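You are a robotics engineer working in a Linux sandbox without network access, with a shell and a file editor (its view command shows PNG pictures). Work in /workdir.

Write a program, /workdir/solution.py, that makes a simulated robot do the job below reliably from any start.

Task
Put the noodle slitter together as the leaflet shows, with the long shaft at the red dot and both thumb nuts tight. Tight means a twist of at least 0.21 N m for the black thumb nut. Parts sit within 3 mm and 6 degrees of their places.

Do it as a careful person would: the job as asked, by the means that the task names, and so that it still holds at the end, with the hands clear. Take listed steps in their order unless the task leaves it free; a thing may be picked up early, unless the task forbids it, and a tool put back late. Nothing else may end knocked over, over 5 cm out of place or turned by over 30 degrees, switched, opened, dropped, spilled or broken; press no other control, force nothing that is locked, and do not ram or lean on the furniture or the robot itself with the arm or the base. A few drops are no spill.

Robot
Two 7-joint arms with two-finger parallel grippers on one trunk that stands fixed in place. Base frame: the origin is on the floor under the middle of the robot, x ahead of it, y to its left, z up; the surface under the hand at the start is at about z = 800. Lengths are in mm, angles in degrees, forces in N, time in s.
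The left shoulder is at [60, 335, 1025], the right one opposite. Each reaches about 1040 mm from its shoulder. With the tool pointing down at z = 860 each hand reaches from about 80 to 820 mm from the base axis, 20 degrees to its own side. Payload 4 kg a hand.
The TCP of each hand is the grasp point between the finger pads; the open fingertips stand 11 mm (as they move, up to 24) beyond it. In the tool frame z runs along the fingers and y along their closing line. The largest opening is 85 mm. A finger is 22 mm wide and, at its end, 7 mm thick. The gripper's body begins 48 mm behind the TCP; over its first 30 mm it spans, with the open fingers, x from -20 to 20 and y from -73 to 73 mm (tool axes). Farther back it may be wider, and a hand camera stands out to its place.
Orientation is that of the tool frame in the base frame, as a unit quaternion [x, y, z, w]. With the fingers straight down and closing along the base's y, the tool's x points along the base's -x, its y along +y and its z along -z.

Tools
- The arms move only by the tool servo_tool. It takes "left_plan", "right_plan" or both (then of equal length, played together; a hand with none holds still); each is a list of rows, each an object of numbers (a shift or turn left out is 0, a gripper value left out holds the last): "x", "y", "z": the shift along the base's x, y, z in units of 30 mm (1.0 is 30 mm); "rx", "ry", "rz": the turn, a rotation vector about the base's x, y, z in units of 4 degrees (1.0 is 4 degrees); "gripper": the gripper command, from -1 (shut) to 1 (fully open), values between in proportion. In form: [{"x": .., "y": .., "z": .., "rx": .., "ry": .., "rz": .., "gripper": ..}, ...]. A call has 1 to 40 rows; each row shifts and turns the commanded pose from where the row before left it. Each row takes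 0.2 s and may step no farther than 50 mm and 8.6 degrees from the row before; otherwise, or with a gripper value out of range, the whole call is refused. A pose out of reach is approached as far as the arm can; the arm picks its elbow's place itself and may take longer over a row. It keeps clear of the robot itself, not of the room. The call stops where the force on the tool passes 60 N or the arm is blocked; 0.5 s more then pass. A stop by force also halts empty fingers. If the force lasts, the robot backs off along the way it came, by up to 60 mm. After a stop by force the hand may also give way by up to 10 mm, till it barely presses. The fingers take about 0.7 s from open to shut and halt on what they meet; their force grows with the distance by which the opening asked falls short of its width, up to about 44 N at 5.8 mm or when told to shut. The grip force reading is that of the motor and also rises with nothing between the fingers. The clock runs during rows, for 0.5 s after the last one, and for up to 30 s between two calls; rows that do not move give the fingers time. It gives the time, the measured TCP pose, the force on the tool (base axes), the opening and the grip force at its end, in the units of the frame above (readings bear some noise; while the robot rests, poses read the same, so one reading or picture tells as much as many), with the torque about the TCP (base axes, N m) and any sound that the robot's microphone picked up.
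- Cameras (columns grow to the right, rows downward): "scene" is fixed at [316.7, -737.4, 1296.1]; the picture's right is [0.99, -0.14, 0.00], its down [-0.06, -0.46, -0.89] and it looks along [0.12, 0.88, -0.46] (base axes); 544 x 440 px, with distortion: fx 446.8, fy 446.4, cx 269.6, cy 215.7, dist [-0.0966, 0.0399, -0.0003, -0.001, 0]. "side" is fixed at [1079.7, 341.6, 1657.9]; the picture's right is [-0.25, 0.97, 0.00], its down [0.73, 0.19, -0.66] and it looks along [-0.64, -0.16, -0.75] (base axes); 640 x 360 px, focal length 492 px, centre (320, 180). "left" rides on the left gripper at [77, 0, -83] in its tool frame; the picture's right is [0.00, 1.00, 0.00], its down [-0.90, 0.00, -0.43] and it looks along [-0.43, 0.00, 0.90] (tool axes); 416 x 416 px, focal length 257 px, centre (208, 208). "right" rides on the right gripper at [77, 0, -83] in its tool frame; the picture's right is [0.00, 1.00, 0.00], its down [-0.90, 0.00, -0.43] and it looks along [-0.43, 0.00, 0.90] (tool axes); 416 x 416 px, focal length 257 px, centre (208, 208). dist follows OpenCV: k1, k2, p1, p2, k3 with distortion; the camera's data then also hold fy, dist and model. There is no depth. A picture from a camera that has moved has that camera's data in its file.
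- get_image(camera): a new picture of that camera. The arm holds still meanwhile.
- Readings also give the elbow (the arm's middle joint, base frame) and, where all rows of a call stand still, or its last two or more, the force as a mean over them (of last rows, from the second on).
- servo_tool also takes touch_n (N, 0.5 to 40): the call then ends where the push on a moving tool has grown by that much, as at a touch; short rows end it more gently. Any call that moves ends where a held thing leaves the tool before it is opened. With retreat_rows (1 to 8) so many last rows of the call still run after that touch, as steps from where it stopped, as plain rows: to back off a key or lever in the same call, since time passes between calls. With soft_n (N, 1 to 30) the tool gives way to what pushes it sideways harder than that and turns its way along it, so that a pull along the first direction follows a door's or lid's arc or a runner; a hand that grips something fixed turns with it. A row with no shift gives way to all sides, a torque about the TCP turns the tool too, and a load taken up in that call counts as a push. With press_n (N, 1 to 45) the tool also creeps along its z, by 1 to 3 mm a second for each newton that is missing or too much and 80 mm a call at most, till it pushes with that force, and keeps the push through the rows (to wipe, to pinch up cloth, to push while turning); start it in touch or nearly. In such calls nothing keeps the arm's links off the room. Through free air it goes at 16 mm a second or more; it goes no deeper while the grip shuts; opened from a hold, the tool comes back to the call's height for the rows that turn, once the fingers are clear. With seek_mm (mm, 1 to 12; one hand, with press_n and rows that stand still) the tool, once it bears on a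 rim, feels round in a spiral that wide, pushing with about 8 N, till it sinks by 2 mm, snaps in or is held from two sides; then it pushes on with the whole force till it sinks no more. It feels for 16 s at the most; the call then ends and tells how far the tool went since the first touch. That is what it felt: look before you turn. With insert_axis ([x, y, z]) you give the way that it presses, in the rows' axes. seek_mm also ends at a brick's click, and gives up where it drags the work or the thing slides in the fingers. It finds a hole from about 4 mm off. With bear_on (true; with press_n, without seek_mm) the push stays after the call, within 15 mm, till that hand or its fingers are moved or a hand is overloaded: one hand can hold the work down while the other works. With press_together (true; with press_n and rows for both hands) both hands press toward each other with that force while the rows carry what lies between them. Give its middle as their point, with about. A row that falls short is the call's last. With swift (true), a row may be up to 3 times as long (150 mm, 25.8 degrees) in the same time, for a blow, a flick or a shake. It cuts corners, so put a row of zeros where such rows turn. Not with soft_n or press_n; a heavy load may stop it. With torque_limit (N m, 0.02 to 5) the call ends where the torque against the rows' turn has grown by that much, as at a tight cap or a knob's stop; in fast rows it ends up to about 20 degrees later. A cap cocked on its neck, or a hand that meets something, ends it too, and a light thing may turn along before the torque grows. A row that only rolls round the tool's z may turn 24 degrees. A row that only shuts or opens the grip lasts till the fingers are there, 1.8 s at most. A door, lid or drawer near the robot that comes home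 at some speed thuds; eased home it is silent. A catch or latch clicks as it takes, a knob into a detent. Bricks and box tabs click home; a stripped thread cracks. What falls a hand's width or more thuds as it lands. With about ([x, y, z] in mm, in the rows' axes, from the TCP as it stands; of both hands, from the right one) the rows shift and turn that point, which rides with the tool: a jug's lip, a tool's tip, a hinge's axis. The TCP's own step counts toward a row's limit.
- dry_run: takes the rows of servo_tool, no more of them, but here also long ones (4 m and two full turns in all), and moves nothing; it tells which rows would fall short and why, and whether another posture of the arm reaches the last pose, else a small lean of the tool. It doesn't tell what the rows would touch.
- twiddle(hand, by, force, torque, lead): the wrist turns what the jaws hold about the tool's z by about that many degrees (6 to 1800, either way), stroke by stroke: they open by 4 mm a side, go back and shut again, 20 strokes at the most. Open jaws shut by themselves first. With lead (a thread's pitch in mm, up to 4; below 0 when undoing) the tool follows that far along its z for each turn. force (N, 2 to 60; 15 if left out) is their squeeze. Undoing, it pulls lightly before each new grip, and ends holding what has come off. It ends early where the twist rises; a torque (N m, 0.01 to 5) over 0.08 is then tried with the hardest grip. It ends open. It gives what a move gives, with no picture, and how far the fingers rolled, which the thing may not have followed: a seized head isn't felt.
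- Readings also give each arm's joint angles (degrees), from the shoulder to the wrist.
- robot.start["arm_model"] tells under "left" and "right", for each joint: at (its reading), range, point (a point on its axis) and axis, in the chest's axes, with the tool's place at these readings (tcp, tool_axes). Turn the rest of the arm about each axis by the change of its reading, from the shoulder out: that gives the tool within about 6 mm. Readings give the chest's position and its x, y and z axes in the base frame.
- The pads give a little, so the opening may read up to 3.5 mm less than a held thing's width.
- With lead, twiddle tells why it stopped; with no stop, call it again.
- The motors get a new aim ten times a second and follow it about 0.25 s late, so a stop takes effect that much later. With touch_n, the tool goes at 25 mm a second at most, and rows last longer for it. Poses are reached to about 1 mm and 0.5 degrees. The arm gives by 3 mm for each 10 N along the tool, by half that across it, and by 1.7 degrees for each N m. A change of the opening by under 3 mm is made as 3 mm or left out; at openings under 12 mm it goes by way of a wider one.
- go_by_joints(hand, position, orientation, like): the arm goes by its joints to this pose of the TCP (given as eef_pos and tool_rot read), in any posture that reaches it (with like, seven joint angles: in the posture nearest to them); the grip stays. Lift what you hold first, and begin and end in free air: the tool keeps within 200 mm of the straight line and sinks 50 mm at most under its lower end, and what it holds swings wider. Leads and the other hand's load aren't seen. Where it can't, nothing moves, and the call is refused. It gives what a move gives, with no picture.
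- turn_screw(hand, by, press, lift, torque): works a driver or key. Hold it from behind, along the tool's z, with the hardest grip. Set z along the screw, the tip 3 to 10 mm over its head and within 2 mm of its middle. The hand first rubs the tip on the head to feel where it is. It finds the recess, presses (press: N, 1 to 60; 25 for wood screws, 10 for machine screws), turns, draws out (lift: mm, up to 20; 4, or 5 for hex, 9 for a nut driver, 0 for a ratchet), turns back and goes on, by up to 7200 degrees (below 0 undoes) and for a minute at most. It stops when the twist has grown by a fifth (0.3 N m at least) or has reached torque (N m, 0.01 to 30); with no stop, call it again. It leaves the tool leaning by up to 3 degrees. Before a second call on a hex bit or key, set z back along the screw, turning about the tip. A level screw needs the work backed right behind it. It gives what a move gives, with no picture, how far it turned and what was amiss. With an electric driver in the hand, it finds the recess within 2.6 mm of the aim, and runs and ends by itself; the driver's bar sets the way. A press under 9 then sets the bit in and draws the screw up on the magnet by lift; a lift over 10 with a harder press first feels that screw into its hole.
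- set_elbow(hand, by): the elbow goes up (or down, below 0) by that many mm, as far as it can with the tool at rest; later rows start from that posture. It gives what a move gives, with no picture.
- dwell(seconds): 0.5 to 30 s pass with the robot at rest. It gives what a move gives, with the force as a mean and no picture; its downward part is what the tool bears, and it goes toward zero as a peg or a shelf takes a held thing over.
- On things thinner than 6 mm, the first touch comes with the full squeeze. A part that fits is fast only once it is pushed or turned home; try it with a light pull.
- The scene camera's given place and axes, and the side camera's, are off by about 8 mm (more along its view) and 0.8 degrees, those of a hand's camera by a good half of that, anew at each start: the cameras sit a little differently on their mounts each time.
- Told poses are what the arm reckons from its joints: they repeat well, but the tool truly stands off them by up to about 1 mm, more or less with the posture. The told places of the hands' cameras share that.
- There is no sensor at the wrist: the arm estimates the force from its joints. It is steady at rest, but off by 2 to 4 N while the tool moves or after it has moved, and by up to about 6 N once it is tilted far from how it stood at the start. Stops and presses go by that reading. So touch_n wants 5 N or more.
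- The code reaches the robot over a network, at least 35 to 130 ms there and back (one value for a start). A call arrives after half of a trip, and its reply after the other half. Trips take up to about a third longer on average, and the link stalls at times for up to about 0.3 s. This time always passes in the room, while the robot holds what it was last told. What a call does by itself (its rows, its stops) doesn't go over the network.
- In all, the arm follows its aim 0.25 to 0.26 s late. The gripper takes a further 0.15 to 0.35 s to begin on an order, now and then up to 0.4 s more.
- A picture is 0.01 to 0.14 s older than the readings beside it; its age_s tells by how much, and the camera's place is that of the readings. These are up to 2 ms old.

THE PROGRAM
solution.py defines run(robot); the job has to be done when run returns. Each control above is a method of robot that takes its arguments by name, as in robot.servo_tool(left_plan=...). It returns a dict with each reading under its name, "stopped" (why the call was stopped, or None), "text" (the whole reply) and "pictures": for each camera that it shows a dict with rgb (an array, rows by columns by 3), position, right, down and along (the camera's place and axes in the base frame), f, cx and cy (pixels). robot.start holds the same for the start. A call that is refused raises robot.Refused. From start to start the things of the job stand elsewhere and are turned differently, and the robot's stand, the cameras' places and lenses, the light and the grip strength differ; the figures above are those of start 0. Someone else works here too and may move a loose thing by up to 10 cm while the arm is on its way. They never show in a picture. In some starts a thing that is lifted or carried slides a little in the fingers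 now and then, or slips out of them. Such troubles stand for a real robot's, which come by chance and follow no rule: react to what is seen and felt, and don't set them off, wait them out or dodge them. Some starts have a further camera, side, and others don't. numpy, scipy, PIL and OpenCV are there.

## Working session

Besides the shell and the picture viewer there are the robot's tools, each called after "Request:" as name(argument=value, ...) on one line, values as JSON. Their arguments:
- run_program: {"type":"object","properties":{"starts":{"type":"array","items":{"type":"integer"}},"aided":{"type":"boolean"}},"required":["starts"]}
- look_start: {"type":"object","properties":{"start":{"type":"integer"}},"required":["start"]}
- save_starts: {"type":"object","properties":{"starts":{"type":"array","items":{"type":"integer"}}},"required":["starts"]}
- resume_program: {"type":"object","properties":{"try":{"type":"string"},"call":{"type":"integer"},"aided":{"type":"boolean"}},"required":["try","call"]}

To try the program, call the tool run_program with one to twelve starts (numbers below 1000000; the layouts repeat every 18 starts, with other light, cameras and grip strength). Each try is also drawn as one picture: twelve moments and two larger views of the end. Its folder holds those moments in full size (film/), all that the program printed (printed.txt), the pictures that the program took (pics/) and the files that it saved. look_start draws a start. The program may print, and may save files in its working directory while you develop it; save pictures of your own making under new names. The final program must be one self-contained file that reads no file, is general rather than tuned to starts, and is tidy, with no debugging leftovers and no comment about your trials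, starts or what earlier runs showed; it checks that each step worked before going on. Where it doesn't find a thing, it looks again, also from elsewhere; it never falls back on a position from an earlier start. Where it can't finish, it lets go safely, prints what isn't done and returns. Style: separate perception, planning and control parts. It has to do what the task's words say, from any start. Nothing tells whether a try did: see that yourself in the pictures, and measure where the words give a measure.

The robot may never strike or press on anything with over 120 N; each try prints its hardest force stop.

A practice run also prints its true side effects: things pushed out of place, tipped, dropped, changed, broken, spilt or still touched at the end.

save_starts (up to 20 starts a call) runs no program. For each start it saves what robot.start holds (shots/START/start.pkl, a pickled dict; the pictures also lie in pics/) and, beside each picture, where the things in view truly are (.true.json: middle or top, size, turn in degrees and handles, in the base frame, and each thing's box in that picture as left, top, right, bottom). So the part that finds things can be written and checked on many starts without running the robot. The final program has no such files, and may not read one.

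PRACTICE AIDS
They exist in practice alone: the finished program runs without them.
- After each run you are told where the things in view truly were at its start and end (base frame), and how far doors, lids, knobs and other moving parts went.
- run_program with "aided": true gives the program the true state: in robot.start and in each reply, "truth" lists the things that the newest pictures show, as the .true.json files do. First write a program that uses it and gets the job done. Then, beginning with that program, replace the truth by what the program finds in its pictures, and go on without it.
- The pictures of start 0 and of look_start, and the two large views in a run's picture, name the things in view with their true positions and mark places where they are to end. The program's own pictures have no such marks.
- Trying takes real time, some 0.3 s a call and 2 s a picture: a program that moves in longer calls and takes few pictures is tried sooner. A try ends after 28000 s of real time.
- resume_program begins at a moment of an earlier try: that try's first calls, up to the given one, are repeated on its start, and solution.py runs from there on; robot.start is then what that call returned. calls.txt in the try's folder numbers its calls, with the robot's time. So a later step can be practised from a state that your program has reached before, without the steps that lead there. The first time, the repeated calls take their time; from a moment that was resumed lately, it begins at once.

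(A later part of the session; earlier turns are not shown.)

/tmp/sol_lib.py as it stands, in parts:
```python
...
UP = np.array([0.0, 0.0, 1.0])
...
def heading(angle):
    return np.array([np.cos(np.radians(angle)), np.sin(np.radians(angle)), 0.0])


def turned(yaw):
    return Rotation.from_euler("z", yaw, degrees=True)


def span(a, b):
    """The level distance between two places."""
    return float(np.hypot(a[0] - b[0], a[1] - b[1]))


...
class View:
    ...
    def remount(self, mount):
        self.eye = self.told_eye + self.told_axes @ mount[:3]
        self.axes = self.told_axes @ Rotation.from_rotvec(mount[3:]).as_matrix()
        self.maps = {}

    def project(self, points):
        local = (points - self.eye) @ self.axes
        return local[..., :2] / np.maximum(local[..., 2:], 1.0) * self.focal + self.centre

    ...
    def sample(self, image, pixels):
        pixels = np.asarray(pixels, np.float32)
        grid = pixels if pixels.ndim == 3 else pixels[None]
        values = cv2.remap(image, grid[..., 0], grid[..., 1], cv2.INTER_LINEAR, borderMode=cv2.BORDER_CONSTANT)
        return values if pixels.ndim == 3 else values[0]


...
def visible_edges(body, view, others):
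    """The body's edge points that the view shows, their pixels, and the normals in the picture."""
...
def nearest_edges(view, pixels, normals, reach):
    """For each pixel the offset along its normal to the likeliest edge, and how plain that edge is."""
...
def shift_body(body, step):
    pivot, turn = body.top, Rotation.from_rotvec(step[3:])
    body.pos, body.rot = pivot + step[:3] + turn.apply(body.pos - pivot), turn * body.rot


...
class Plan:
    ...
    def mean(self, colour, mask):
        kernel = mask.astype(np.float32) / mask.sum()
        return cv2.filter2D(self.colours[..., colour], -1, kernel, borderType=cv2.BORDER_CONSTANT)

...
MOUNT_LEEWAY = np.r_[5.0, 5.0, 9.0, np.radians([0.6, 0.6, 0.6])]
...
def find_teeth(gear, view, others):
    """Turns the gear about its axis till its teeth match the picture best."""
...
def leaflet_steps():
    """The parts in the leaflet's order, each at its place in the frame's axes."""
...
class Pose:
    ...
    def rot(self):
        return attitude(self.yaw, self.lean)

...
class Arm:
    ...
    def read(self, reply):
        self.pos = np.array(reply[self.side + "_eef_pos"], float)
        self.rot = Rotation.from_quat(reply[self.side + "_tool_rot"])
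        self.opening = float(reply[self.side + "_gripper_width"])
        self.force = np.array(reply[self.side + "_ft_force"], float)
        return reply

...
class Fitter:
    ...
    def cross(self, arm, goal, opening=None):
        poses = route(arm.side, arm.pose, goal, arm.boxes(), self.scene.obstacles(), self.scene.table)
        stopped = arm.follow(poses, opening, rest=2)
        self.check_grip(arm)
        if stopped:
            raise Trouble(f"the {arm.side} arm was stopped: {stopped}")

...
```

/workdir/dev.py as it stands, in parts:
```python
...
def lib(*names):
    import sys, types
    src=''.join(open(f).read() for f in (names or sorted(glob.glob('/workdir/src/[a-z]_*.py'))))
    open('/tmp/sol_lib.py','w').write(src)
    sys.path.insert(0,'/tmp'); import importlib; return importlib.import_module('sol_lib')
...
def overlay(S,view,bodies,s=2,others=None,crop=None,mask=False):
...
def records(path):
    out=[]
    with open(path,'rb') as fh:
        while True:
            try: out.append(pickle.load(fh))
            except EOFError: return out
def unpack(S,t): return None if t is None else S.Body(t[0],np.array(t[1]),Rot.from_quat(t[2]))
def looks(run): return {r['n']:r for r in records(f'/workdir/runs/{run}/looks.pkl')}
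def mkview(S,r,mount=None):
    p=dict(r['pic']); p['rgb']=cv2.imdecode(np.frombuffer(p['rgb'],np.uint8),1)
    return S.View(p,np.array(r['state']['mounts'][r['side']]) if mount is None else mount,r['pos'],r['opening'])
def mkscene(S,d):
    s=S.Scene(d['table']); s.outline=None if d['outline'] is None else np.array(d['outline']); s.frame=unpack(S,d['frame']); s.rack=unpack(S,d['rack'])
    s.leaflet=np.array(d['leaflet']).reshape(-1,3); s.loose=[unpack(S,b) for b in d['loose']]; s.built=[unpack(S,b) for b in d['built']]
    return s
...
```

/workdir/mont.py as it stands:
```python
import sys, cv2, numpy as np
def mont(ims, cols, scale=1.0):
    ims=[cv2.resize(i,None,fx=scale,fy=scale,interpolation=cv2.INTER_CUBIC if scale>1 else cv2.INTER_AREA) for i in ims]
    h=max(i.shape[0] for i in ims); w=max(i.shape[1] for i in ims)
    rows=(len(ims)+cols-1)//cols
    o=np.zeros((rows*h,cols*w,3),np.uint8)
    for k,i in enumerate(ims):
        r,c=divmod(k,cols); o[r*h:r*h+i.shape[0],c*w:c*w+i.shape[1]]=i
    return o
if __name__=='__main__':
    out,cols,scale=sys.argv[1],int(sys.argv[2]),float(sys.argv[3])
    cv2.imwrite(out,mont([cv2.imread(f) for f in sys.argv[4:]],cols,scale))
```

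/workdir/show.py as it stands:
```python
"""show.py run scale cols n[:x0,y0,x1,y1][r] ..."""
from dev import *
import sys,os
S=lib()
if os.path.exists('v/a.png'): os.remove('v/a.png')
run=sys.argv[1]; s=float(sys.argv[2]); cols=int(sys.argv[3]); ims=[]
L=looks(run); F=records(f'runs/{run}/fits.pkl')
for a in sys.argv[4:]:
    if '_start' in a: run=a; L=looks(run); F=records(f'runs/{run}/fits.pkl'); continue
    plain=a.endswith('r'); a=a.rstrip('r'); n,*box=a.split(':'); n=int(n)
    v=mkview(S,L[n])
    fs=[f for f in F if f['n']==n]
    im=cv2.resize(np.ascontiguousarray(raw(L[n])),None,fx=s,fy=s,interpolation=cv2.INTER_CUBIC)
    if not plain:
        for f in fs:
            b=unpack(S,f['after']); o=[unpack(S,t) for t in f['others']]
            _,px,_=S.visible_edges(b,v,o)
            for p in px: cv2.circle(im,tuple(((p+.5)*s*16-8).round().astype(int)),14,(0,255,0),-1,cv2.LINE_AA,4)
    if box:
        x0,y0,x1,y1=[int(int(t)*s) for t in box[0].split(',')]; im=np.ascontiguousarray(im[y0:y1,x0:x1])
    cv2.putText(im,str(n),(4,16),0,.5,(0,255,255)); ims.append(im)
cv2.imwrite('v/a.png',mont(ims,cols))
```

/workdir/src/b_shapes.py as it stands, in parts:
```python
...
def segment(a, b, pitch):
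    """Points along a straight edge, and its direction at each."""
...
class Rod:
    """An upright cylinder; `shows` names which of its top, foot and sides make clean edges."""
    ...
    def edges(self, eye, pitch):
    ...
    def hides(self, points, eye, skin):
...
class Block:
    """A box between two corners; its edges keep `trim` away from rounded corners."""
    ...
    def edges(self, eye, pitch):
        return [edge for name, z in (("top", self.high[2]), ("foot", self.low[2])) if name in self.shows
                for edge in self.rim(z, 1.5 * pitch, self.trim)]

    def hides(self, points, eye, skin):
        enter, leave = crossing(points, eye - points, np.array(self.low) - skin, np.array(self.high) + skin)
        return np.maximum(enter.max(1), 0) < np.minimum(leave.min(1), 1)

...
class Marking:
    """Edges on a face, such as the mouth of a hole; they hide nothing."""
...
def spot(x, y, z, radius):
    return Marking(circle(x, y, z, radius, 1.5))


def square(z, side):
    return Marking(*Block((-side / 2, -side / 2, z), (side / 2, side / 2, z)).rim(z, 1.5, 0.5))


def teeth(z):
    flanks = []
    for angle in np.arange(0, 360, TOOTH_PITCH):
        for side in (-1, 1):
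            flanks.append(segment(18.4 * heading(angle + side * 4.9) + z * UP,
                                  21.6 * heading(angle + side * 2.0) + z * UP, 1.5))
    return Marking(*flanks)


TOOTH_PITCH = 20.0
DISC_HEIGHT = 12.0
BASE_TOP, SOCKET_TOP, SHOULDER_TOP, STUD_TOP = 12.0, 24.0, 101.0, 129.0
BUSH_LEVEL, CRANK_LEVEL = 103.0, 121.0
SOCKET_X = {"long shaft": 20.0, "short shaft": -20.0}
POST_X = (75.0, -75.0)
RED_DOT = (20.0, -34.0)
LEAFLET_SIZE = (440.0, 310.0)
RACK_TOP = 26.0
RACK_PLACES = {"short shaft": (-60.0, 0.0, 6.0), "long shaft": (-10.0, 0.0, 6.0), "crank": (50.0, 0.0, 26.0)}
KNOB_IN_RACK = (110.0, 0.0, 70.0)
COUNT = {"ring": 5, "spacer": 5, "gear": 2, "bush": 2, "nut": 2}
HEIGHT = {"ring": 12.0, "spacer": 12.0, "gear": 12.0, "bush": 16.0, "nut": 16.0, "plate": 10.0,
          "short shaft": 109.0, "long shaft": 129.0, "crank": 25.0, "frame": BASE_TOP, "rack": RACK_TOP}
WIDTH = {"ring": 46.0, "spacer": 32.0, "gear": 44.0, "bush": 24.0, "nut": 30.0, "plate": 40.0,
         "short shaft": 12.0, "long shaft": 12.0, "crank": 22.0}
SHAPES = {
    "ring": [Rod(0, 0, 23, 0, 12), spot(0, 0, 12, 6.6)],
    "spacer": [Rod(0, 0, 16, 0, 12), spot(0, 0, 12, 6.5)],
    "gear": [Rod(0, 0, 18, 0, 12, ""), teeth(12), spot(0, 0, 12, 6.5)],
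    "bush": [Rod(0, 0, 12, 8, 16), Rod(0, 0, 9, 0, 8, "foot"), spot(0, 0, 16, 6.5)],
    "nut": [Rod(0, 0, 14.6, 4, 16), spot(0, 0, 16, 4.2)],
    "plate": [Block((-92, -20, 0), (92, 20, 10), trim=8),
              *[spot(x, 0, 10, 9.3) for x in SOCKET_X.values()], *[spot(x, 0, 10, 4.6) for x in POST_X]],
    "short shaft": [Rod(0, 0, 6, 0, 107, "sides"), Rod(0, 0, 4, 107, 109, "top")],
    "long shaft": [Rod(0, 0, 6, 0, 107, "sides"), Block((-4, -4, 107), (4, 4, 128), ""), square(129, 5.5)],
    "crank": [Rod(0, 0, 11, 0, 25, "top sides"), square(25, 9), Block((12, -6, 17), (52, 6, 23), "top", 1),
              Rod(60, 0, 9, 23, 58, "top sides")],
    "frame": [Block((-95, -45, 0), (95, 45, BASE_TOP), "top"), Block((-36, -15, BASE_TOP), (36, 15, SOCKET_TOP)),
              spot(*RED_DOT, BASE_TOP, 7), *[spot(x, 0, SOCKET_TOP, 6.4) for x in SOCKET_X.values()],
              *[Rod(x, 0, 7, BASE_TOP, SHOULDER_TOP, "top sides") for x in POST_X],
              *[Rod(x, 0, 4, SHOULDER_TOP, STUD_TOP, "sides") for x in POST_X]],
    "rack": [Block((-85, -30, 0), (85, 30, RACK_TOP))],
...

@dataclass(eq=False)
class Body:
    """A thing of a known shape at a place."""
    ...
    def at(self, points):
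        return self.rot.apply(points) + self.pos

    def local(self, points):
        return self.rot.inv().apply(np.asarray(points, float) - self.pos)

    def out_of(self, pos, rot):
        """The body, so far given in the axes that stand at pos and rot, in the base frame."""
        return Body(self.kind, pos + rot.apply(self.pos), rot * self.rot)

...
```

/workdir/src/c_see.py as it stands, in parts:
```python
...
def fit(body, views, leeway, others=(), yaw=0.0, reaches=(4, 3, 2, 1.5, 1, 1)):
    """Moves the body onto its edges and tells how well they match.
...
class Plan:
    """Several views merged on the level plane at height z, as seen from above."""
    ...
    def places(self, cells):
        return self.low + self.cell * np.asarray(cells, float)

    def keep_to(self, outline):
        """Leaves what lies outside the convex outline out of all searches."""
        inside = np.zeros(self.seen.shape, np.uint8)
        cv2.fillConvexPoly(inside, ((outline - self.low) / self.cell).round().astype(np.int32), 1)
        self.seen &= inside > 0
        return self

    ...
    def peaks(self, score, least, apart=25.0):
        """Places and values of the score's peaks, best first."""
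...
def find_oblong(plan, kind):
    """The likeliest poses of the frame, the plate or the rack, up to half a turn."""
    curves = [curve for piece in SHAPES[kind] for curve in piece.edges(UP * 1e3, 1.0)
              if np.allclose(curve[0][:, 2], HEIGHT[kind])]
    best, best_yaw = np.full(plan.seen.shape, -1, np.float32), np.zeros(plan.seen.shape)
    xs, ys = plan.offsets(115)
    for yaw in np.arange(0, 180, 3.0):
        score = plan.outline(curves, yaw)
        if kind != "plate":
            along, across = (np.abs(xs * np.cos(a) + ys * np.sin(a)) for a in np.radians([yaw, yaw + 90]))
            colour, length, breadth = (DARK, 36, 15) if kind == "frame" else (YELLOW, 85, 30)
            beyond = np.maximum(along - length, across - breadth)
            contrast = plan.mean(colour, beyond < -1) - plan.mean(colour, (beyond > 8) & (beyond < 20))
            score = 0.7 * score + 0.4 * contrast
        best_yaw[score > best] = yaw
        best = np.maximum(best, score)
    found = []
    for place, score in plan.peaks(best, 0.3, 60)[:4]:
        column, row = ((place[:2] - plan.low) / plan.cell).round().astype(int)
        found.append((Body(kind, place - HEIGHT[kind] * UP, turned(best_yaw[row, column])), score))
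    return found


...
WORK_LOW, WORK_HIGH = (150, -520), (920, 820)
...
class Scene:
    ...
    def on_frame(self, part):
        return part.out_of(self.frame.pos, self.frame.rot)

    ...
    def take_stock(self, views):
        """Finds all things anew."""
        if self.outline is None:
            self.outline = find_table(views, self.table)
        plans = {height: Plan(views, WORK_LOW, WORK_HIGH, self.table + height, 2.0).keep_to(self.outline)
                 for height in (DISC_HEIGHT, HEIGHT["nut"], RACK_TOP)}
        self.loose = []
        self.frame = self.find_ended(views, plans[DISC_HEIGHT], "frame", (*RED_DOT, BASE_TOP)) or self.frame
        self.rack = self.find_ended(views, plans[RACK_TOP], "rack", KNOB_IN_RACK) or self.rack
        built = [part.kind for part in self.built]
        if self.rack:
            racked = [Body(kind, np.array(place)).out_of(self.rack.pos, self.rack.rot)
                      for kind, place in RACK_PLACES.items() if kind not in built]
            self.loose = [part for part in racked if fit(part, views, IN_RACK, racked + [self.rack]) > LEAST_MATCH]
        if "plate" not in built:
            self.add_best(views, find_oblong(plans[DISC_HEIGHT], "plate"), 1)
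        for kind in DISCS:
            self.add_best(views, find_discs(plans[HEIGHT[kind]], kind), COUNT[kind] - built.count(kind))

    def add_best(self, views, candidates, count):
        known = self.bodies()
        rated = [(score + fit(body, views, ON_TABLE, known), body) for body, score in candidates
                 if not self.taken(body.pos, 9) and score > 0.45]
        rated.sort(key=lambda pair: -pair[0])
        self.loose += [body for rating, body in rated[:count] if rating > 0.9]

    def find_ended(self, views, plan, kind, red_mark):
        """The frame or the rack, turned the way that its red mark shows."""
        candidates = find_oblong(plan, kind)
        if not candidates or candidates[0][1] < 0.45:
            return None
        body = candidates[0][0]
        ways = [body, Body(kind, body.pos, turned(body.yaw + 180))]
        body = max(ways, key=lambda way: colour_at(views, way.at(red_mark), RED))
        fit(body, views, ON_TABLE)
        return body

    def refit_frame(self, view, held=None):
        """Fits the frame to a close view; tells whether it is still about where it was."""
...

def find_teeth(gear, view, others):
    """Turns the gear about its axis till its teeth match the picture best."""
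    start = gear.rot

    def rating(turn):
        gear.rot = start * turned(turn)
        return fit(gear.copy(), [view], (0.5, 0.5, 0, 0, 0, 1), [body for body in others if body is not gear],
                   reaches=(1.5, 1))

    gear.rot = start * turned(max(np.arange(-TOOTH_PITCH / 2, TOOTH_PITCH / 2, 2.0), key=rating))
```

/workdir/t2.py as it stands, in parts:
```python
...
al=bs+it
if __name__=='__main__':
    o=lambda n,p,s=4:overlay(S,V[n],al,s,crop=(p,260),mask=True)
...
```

View /workdir/v/c.png

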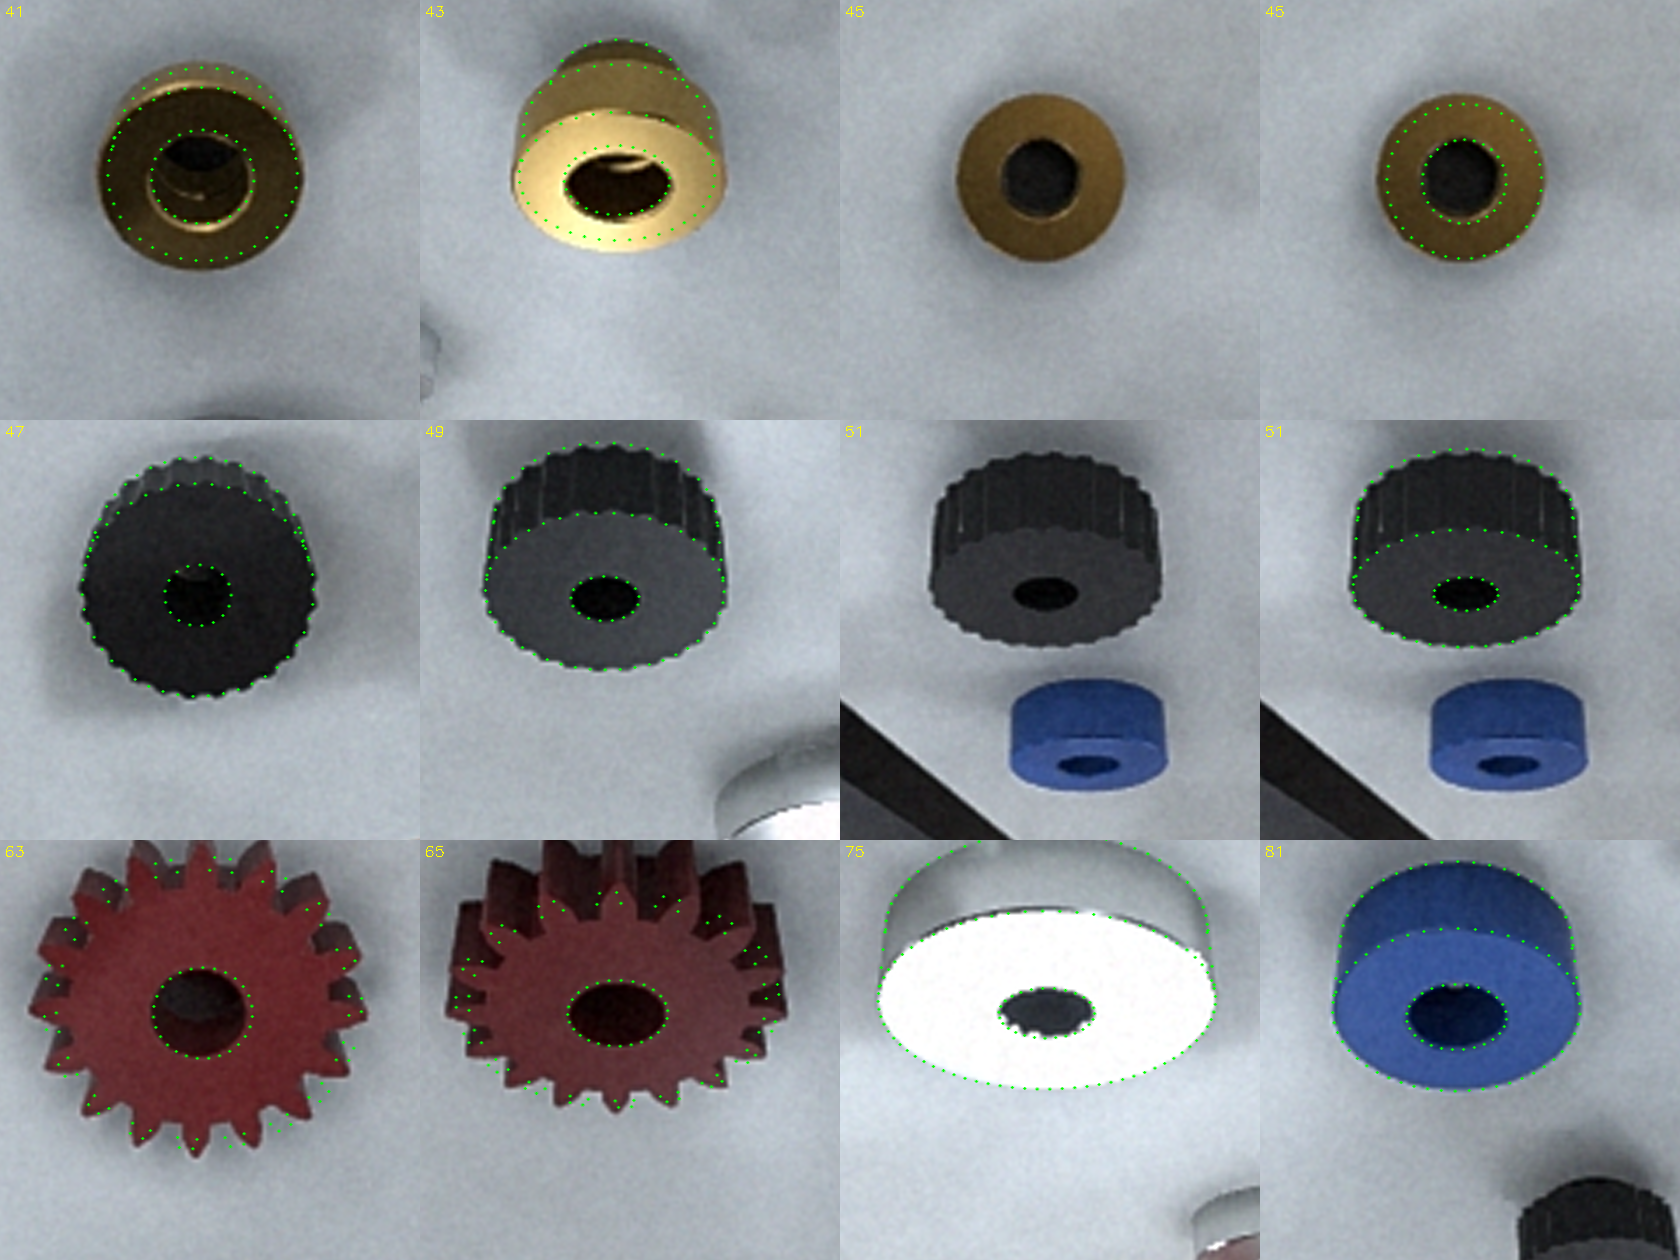

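View /workdir/v/a.png

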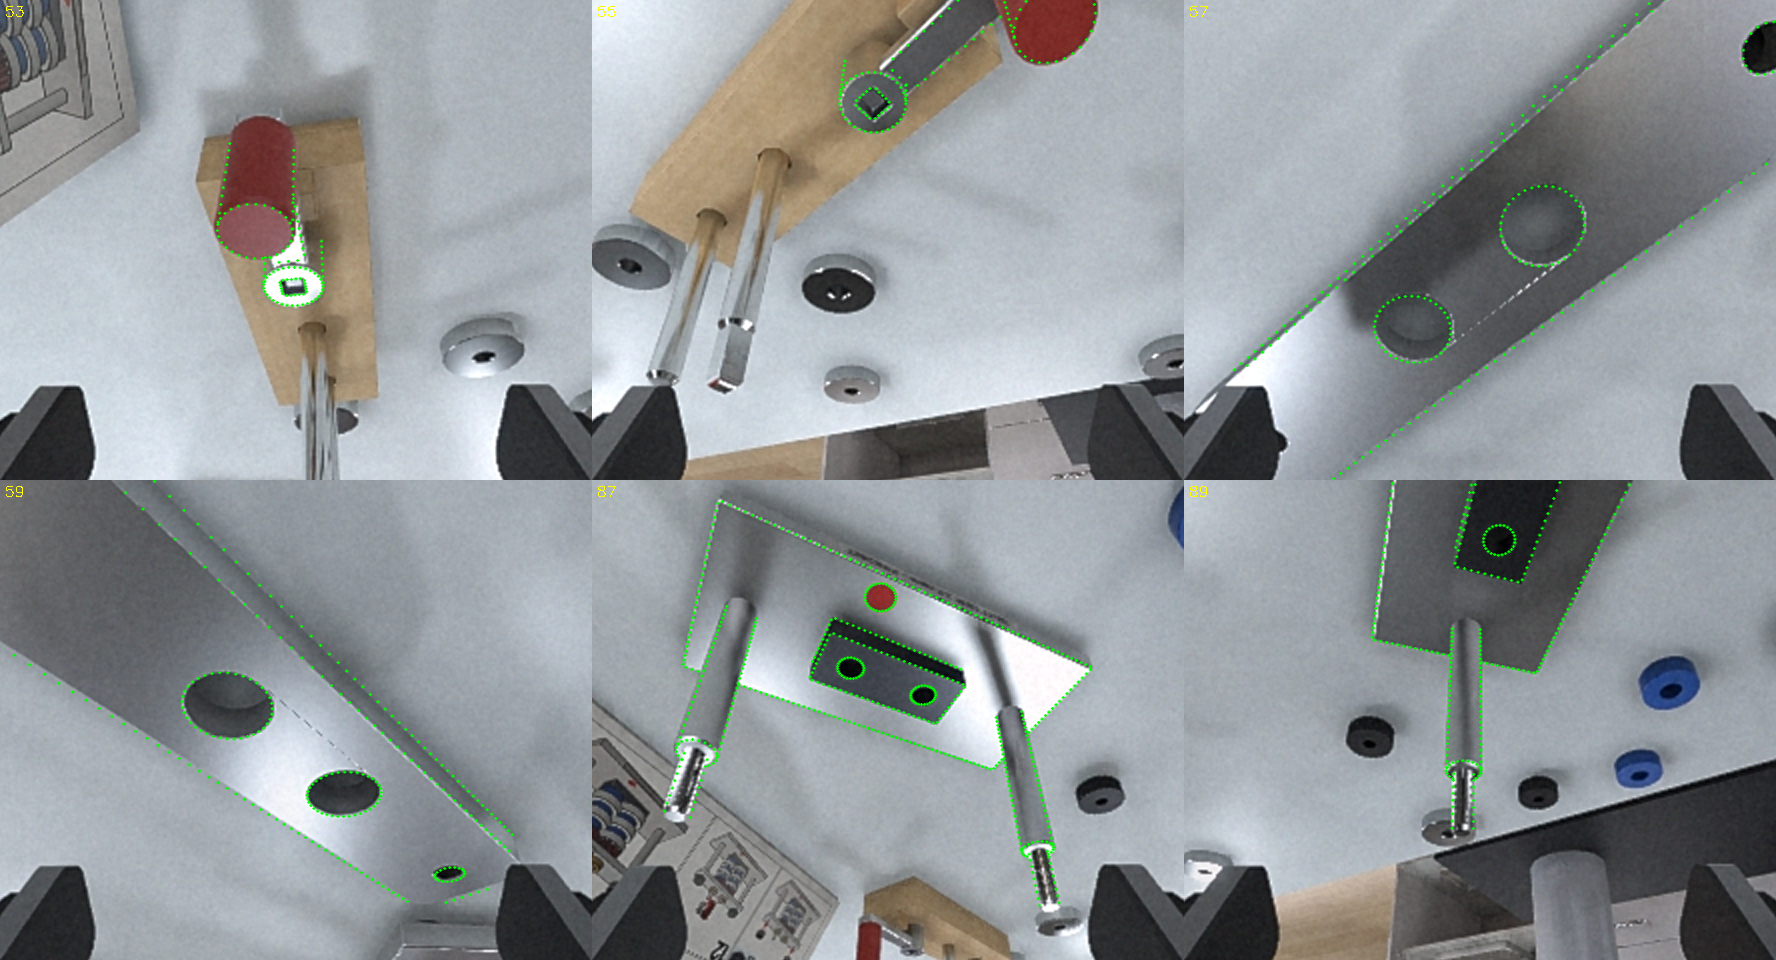

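```bash
cd /workdir && python3 - <<'EOF'
p='src/b_shapes.py'; s=open(p).read()
s=s.replace('"bush": [Rod(0, 0, 12, 8, 16), Rod(0, 0, 9, 0, 8, "foot"), spot(0, 0, 16, 6.5)]','"bush": [Rod(0, 0, 13, 8, 16), Rod(0, 0, 9, 0, 8, "foot"), spot(0, 0, 16, 6.5)]')
s=s.replace('"bush": 24.0','"bush": 26.0')
s=s.replace('Rod(x, 0, 4, SHOULDER_TOP, STUD_TOP, "sides") for x in POST_X]]','Rod(x, 0, 4, SHOULDER_TOP, STUD_TOP, "sides") for x in POST_X],\n              *[spot(x, 0, STUD_TOP, 2.8) for x in POST_X]]')
open(p,'w').write(s)
EOF
cat > dims.py <<'EOF'
from dev import *
import collections
S=lib()
def curves(body,view):
    eye=body.local(view.eye); out=[]
    for i,piece in enumerate(S.SHAPES[body.kind]):
        for j,(P,D) in enumerate(piece.edges(eye,1.0)):
            if isinstance(piece,S.Rod): c=np.array([piece.x,piece.y])
            elif isinstance(piece,S.Block): c=(np.array(piece.low[:2])+piece.high[:2])/2
            else: c=np.vstack([q[0] for q in piece.curves])[:,:2].mean(0)
            if abs(D[0,2])>.9: N=np.c_[P[:,:2]-c,np.zeros(len(P))]; name=(i,'side'); 
            else:
                N=np.c_[D[:,1],-D[:,0],np.zeros(len(P))]
                if body.kind=='gear' and i==1:
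                    rad=P[:,:2]/np.linalg.norm(P[:,:2],axis=1,keepdims=True); N*=np.sign((N[:,:2]*rad).sum(1))[:,None]
                else: N*=np.sign((N[:,:2]*(P[:,:2]-c)).sum(1))[:,None]
                name=(i,round(float(P[0,2]),1))
            N/=np.linalg.norm(N,axis=1,keepdims=True)
            tag='' if not isinstance(piece,S.Block) else ('L' if abs(D[0,0])<.5 else 'W')
            out.append((name,tag,P,D,N))
    return out
def run(sets,kinds):
    par=collections.OrderedDict(); val=collections.defaultdict(float)
    def idx(k,sig):
        if k not in par: par[k]=(len(par),sig)
        return par[k][0]
    for it,reach in enumerate((2,2,1.5,1,1,1)):
        rows=[]
        for si,(mount,obs) in enumerate(sets):
            for view,bodies,others in obs:
                view.remount(mount)
                for b in bodies:
                    if b.kind not in kinds: continue
                    for name,tag,P,D,N in curves(b,view):
                        kz=(b.kind,name,'z'); kn=(b.kind,name,'n'+tag)
                        W0=b.at(P); ok=~b.hides(W0,view.eye,-0.2)
                        for o in others:
                            if o is not b and S.span(o.pos,b.pos)<300: ok&=~o.hides(W0,view.eye,-0.2 if S.span(o.pos,b.pos)<100 else 1)
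                        W=b.at(P+val[kz]*S.UP+val[kn]*N); px=view.project(W)
                        ok&=(view.sample(view.clear,px)>.99)&((W-view.eye)@view.axes[:,2]>20)&(np.linalg.norm(W-view.eye,axis=1)<330)
                        if ok.sum()<2: continue
                        W,px,Dw,Nw=W[ok],px[ok],b.rot.apply(D[ok]),b.rot.apply(N[ok])
                        al=view.project(W+.1*Dw)-px; al/=np.linalg.norm(al,axis=1,keepdims=True)+1e-12; nr=np.c_[-al[:,1],al[:,0]]
                        off,pl=S.nearest_edges(view,px,nr,reach); w=pl/(1+(off/(.6*reach))**2)
                        loc=(W-view.eye)@view.axes
                        sl=np.c_[nr,-(nr*loc[:,:2]).sum(1)/loc[:,2]]*view.focal/loc[:,2:]; ir=sl@view.axes.T
                        cols=[idx(('m',si,k),S.MOUNT_LEEWAY[k]) for k in range(6)]+[idx(('b',id(b),k),(10,10,.2)[k]) for k in range(3)]+[idx(kz,0.001 if name[1] in('side',0.0) else 3),idx(kn,3)]+[idx(('v',id(view),k),.25) for k in range(3)]
                        J=np.c_[-sl,np.cross(sl,loc),ir[:,:2],np.cross(W-b.top,ir)[:,2],ir[:,2],(ir*Nw).sum(1),-sl]
                        rows.append((cols,J,off,w))
        n=len(par); H=np.zeros((n,n)); g=np.zeros(n)
        for k,(i,sig) in par.items():
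            H[i,i]+=1/sig**2
            if k[0] not in('m','b'): g[i]-=val[k]/sig**2
        for cols,J,off,w in rows:
            H[np.ix_(cols,cols)]+=J.T@(J*w[:,None]); g[cols]+=J.T@(off*w)
        x=np.linalg.solve(H,g); sd=np.sqrt(np.diag(np.linalg.inv(H)))
        for si,(mount,obs) in enumerate(sets):
            mount+=[x[par[('m',si,k)][0]] for k in range(6)]
            done=set()
            for view,bodies,_ in obs:
                if ('v',id(view),0) in par:
                    d=np.array([x[par[('v',id(view),k)][0]] for k in range(3)]); view.told_eye=view.told_eye+view.told_axes@d
                    for k in range(3): val[('v',id(view),k)]+=d[k]
                for b in bodies:
                    if id(b) not in done and ('b',id(b),0) in par:
                        done.add(id(b)); d=[x[par[('b',id(b),k)][0]] for k in range(3)]; S.shift_body(b,np.array([d[0],d[1],0,0,0,d[2]]))
        for k,(i,_) in par.items():
            if k[0] not in('m','b','v'): val[k]+=x[i]
    for kind in kinds:
        print(kind,'; '.join(f"{k[1]}{k[2]} {val[k]:+.2f}" for k,(i,sig) in sorted(par.items(),key=lambda t:str(t[0])) if k[0]==kind and sig>.01 and sd[i]<.5))
    for m,_ in sets: print(m*[1,1,1,57.3,57.3,57.3])
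if __name__=='__main__':
    sets=[]
    for runs in (('008_start0','009_start0'),('008_start3',)):
        L=looks(runs[0]); st=records(f'runs/{runs[0]}/states.pkl')[0][1]; sc=mkscene(S,st); m=np.array(st['mounts']['left']); print('was',m*[1,1,1,57.3,57.3,57.3])
        for b in sc.loose:
            if b.kind=='plate': b.pos[2]=sc.table
        B=sc.bodies(); obs=[]
        R=[r for r in L.values() if r['why']=='tour' and r['side']=='left']+[r for x in runs[1:] for r in looks(x).values()]
        V=[mkview(S,r,m) for r in R]
        for b in B:
            if b.kind=='gear':
                v=min(V,key=lambda v:np.linalg.norm(v.eye-b.pos)+1e3*(len(S.visible_edges(b,v,B)[0])<40)); S.find_teeth(b,v,B)
        obs=[(v,B,B) for v in V]
        sets.append((m,obs))
    run(sets,['ring','spacer','gear','bush','nut','plate','frame','rack','crank','short shaft','long shaft'])
EOF
python3 dims.py; python3 show.py 009_start0 7 1 87:170,80,320,150r
```

```text
was [-1.3   4.28  9.57 -0.08  0.12  0.19]
was [ 1.3   1.65 -9.36  0.49  0.48 -0.06]
ring (0, 'side')n -0.47; (0, 0.0)n -0.16; (0, 12.0)n -0.61; (0, 12.0)z -0.33; (1, 12.0)n -0.64; (1, 12.0)z -0.68
spacer (0, 'side')n -0.31; (0, 0.0)n -0.40; (0, 12.0)n -0.19; (0, 12.0)z -0.25; (1, 12.0)n -0.52; (1, 12.0)z -0.16
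gear (1, 12.0)n -0.02; (1, 12.0)z -0.46; (2, 12.0)n -0.49; (2, 12.0)z -0.27
bush (0, 'side')n -0.32; (0, 16.0)n -0.41; (0, 16.0)z +1.57; (0, 8.0)n -0.29; (0, 8.0)z +0.88; (1, 0.0)n -0.80; (2, 16.0)n -0.67; (2, 16.0)z +1.30
nut (0, 'side')n +0.04; (0, 16.0)n -0.04; (0, 16.0)z -0.53; (0, 4.0)n -0.29; (0, 4.0)z +0.82; (1, 16.0)n -0.27; (1, 16.0)z -0.16
plate (0, 0.0)nL -0.09; (0, 0.0)nW +0.01; (0, 10.0)nL -0.13; (0, 10.0)nW -0.16; (0, 10.0)z -0.44; (1, 10.0)n -0.14; (1, 10.0)z -0.37; (2, 10.0)n -0.09; (2, 10.0)z -0.38; (3, 10.0)n -0.42; (3, 10.0)z -0.41; (4, 10.0)n -0.20; (4, 10.0)z -0.34
frame (0, 12.0)nL -0.26; (0, 12.0)nW -0.91; (0, 12.0)z +0.66; (1, 12.0)nL -0.56; (1, 12.0)nW -1.15; (1, 12.0)z +1.36; (1, 24.0)nL -0.12; (1, 24.0)nW -0.19; (1, 24.0)z +1.44; (10, 129.0)n -0.07; (10, 129.0)z +0.31; (2, 12.0)n -0.52; (2, 12.0)z +2.10; (3, 24.0)n -0.55; (3, 24.0)z +1.80; (4, 24.0)n -0.55; (4, 24.0)z +1.66; (5, 'side')n +0.38; (5, 101.0)n +0.40; (5, 101.0)z -0.32; (6, 'side')n +0.28; (6, 101.0)n +0.32; (6, 101.0)z -0.08; (7, 'side')n -0.54; (8, 'side')n -0.75; (9, 129.0)n -0.05; (9, 129.0)z +0.22
rack (0, 0.0)nL -0.04; (0, 0.0)nW -0.11; (0, 26.0)nL -0.23; (0, 26.0)nW -0.13; (0, 26.0)z +1.52
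crank (0, 'side')n -0.74; (0, 25.0)n -0.00; (0, 25.0)z -0.85; (1, 25.0)n -0.31; (1, 25.0)z -1.15; (2, 23.0)nL +1.73; (2, 23.0)nW -0.05; (2, 23.0)z -2.05; (3, 'side')n +0.46; (3, 58.0)n +0.24; (3, 58.0)z -0.52
short shaft (0, 'side')n -0.19; (1, 109.0)n -0.31; (1, 109.0)z -0.79
long shaft (0, 'side')n -0.13; (2, 129.0)n -0.47; (2, 129.0)z -0.14
[-0.25  4.21 10.55 -0.04 -0.06  0.14]
[ 1.21  1.28 -8.65  0.44  0.51 -0.11]
```

View /workdir/v/a.png

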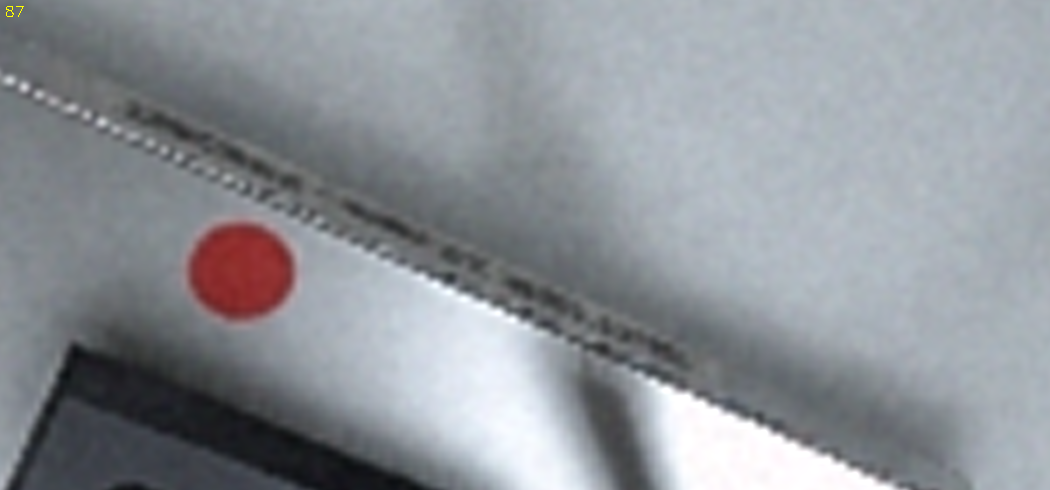

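```bash
cd /workdir && python3 - <<'EOF'
p='src/b_shapes.py'; s=open(p).read()
a=s.index("def teeth(z):"); b=s.index("@dataclass(eq=False)")
s=s[:a]+'''def teeth(z):
    corners = [(17.0, -11.0), (17.0, -6.0), (20.0, -4.6), (22.3, -1.4), (22.3, 1.4), (20.0, 4.6), (17.0, 6.0), (17.0, 11.0)]
    outline = [radius * heading(tooth + angle) + z * UP
               for tooth in np.arange(0, 360, TOOTH_PITCH) for radius, angle in corners]
    return Marking(*[segment(a, b, 1.2) for a, b in zip(outline, outline[1:]) if span(a, b) > 1.2])


TOOTH_PITCH = 22.5
DISC_HEIGHT, STACK_PITCH = 12.0, 12.2
BASE_TOP, SOCKET_TOP, SHOULDER_TOP, PLATE_TOP, STUD_TOP = 14.0, 26.0, 101.0, 111.0, 129.0
BUSH_LEVEL, CRANK_LEVEL = 101.0, 123.0
SOCKET_X = {"long shaft": 20.0, "short shaft": -20.0}
POST_X = (75.0, -75.0)
RED_DOT = (20.0, -34.0, BASE_TOP)
LEAFLET_SIZE = (440.0, 310.0)
RACK_TOP = 28.0
RACK_PLACES = {"short shaft": (-60.0, 0.0, 6.0), "long shaft": (-10.0, 0.0, 6.0), "crank": (50.0, 0.0, 28.0)}
KNOB_IN_RACK = (110.0, 0.0, 70.0)
COUNT = {"ring": 5, "spacer": 5, "gear": 2, "bush": 2, "nut": 2}
HEIGHT = {"ring": 12.0, "spacer": 12.0, "gear": 12.0, "bush": 18.0, "nut": 16.0, "plate": 10.0,
          "short shaft": 109.0, "long shaft": 129.0, "crank": 22.0, "frame": BASE_TOP, "rack": RACK_TOP,
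          "round tip": 0.0, "square tip": 0.0, "stud tip": 0.0}
WIDTH = {"ring": 46.0, "spacer": 32.0, "gear": 44.5, "bush": 26.0, "nut": 30.0, "plate": 40.0,
         "short shaft": 12.0, "long shaft": 12.0, "crank": 22.0}
TIPS = {"short shaft": "round tip", "long shaft": "square tip"}
SHAPES = {
    "ring": [Rod(0, 0, 22.8, 0, 11.3, "foot sides"), spot(0, 0, 12, 22.4), spot(0, 0, 12, 6.1)],
    "spacer": [Rod(0, 0, 15.8, 0, 12), spot(0, 0, 12, 6.1)],
    "gear": [Rod(0, 0, 16.9, 0, 12, ""), teeth(12), spot(0, 0, 12, 6.1)],
    "bush": [Rod(0, 0, 12.7, 9.5, 18), Rod(0, 0, 8.5, 0, 9.5, "foot"), spot(0, 0, 18, 6.0)],
    "nut": [Rod(0, 0, 14.6, 5, 16), spot(0, 0, 16, 4.0)],
    "plate": [Block((-92, -20, 0), (92, 20, 10), trim=8),
              *[spot(x, 0, 10, 9.2) for x in SOCKET_X.values()], *[spot(x, 0, 10, 4.4) for x in POST_X]],
    "short shaft": [Rod(0, 0, 5.9, 0, 106.5, "sides"), Rod(0, 0, 3.8, 106.5, 109, "top")],
    "long shaft": [Rod(0, 0, 5.9, 0, 107, "sides"), Block((-4, -4, 107), (4, 4, 127.5), ""), square(129, 4.7)],
    "round tip": [Rod(0, 0, 5.9, -14, -2.3, "top sides"), Rod(0, 0, 3.8, -2.3, 0, "top")],
    "square tip": [Block((-4, -4, -14), (4, 4, -1.6), "top", 0.5), square(0, 4.7)],
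    "stud tip": [Rod(0, 0, 3.9, -6, -1.3, "top"), Rod(0, 0, 2.75, -1.3, 0, "top")],
    "crank": [Rod(0, 0, 11, 0, 22, "top"), square(22, 8.6), Block((12, -6, 12), (52, 6, 18), "top", 1),
              Rod(60, 0, 9.2, 18, 56, "top sides")],
    "frame": [Block((-95, -44.6, 0), (95, 44.6, BASE_TOP - 0.5), "top"), spot(*RED_DOT, 6.6),
              Block((-36, -15, BASE_TOP), (36, 15, SOCKET_TOP), "top"),
              *[spot(x, 0, SOCKET_TOP, 6.0) for x in SOCKET_X.values()],
              *[Rod(x, 0, 7.4, BASE_TOP, SHOULDER_TOP, "top sides") for x in POST_X],
              *[Rod(x, 0, 3.9, SHOULDER_TOP, STUD_TOP - 1.3, "") for x in POST_X],
              *[spot(x, 0, STUD_TOP, 2.75) for x in POST_X]],
    "rack": [Block((-85, -30, 0), (85, 30, RACK_TOP))],
}


'''+s[b:]
open(p,'w').write(s)

p='src/c_see.py'; s=open(p).read()
s=s.replace("if np.allclose(curve[0][:, 2], HEIGHT[kind])]","if np.allclose(curve[0][:, 2], HEIGHT[kind], atol=1)]")
s=s.replace('''"frame", (*RED_DOT, BASE_TOP))''','''"frame", RED_DOT)''')
s=s.replace('''        plans = {height: Plan(views, WORK_LOW, WORK_HIGH, self.table + height, 2.0).keep_to(self.outline)
                 for height in (DISC_HEIGHT, HEIGHT["nut"], RACK_TOP)}
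''','''        plans = {kind: Plan(views, WORK_LOW, WORK_HIGH, self.table + HEIGHT[kind], 2.0).keep_to(self.outline)
                 for kind in ("ring", "nut", "rack")}
        plans.update(dict.fromkeys(("frame", "plate", "spacer", "gear"), plans["ring"]), bush=plans["nut"])
''')
s=s.replace("plans[DISC_HEIGHT], \"frame\"","plans[\"frame\"], \"frame\"").replace("plans[RACK_TOP]","plans[\"rack\"]").replace("plans[DISC_HEIGHT], \"plate\"","plans[\"plate\"], \"plate\"").replace("plans[HEIGHT[kind]]","plans[kind]")
s=s.replace('''        known = self.bodies()
        rated''','''        known = self.bodies()
        for body, _ in candidates:
            body.pos[2] = self.table
        rated''')
s=s.replace('''        body = candidates[0][0]
        ways''','''        body = candidates[0][0]
        body.pos[2] = self.table
        ways''')
s=s.replace('''def find_teeth(gear, view, others):''','''def find_tip(kind, near, view, within):
    """The top of a shaft or stud, looked for within a distance of `near`, and how well it matches."""
    plan = Plan([view], near - within - 12, near + within + 12, near[2], 0.4)
    rows, columns = np.indices(plan.seen.shape)
    plan.seen &= np.linalg.norm(plan.places(np.dstack([columns, rows])) - near[:2], axis=2) < within
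    candidates = []
    for yaw in np.arange(0, 90, 6.0) if kind == "square tip" else [0.0]:
        points, directions = Body(kind, near, turned(yaw)).edges(view.eye, 0.4)
        sight = points - view.eye
        flat = view.eye + sight * ((near[2] - view.eye[2]) / sight[:, 2:]) - near
        level = np.abs(directions[:, 2]) < 0.5
        score = plan.outline([(flat[level], directions[level])])
        candidates += [(value, Body(kind, place, turned(yaw))) for place, value in plan.peaks(score, 0.02, 2.0)[:3]]
    tips = [tip for _, tip in sorted(candidates, key=lambda pair: -pair[0])[:5]]
    rated = [(fit(tip, [view], (1, 1, 0, 0, 0, 5), reaches=(1.2, 1, 1)), tip) for tip in tips]
    return max(rated, key=lambda pair: pair[0], default=(0.0, None))[::-1]


def find_teeth(gear, view, others):''')
open(p,'w').write(s)
EOF
cat > t4.py <<'EOF'
from dev import *
import sys
S=lib(); ims=[]
for run in sys.argv[1:]:
    L=looks(run); F=records(f'runs/{run}/fits.pkl')
    for n,r in L.items():
        if r['why']!='sight' or len(r['state']['built'])<2: continue
        v=mkview(S,r); sc=mkscene(S,r['state']); sc.built=S.leaflet_steps()[:len(sc.built)]
        place=S.leaflet_steps()[len(sc.built)]
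        sc.refit_frame(v,unpack(S,r['state']['loads']['left']).out_of(r['pos'],Rot.from_quat(r['rot'])))
        sh=sc.on_frame([b for b in sc.built[:2] if S.span(b.pos,place.pos)<5][0])
        t0=time.time(); tip,m=S.find_tip(S.TIPS[sh.kind],sh.top,v,9)
        print(run,n,sh.kind,round(m,2),sc.frame.local(tip.pos)-sc.frame.local(sh.top),round(tip.yaw,1),round(time.time()-t0,2))
        ims.append(overlay(S,v,[tip],5,crop=(sh.top,130)))
cv2.imwrite('v/a.png',mont(ims,6))
EOF
rm -f v/a.png; python3 t4.py 008_start0 008_start3
```

```text
008_start0 83 short shaft 0.64 [-0.36  0.41  0.  ] -0.0 0.03
008_start0 98 long shaft 0.84 [-0.45  0.35  0.  ] 47.7 0.06
008_start0 113 long shaft 0.74 [-0.48  0.37  0.  ] 48.0 0.06
008_start0 130 short shaft 0.8 [-0.56  0.53  0.  ] 0.0 0.02
008_start0 145 short shaft 0.73 [-0.66  0.44  0.  ] -0.0 0.02
008_start0 166 long shaft 0.82 [-0.22  4.96  0.  ] 47.5 0.06
008_start0 181 long shaft 0.81 [0.96 5.19 0.  ] 48.7 0.05
008_start0 208 short shaft 0.79 [ 0.18 -0.79  0.  ] 0.0 0.02
008_start0 223 short shaft 0.74 [1.08 0.16 0.  ] 0.0 0.02
008_start3 83 short shaft 0.75 [ 0.46 -0.06  0.  ] -0.0 0.02
008_start3 98 long shaft 0.7 [ 0.94 -0.1   0.  ] 53.6 0.06
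008_start3 117 long shaft 0.61 [0.52 0.36 0.  ] 35.7 0.05
008_start3 132 short shaft 0.81 [ 0.32 -0.1   0.  ] 0.0 0.02
008_start3 147 short shaft 0.8 [-0.43  0.02  0.  ] 0.0 0.02
008_start3 170 long shaft 0.67 [1.05 0.04 0.  ] 53.8 0.06
008_start3 193 long shaft 0.65 [0.93 0.03 0.  ] 54.1 0.05
008_start3 208 short shaft 0.78 [ 0.46 -0.07  0.  ] -0.0 0.02
008_start3 223 short shaft 0.76 [-0.69 -0.17  0.  ] -0.0 0.02
008_start3 238 long shaft 0.7 [1.26 0.13 0.  ] 53.8 0.06
008_start3 253 short shaft 0.78 [ 0.5  -0.19  0.  ] -0.0 0.02
008_start3 268 long shaft 0.56 [-1.32 -1.72  0.  ] 42.0 0.06
```

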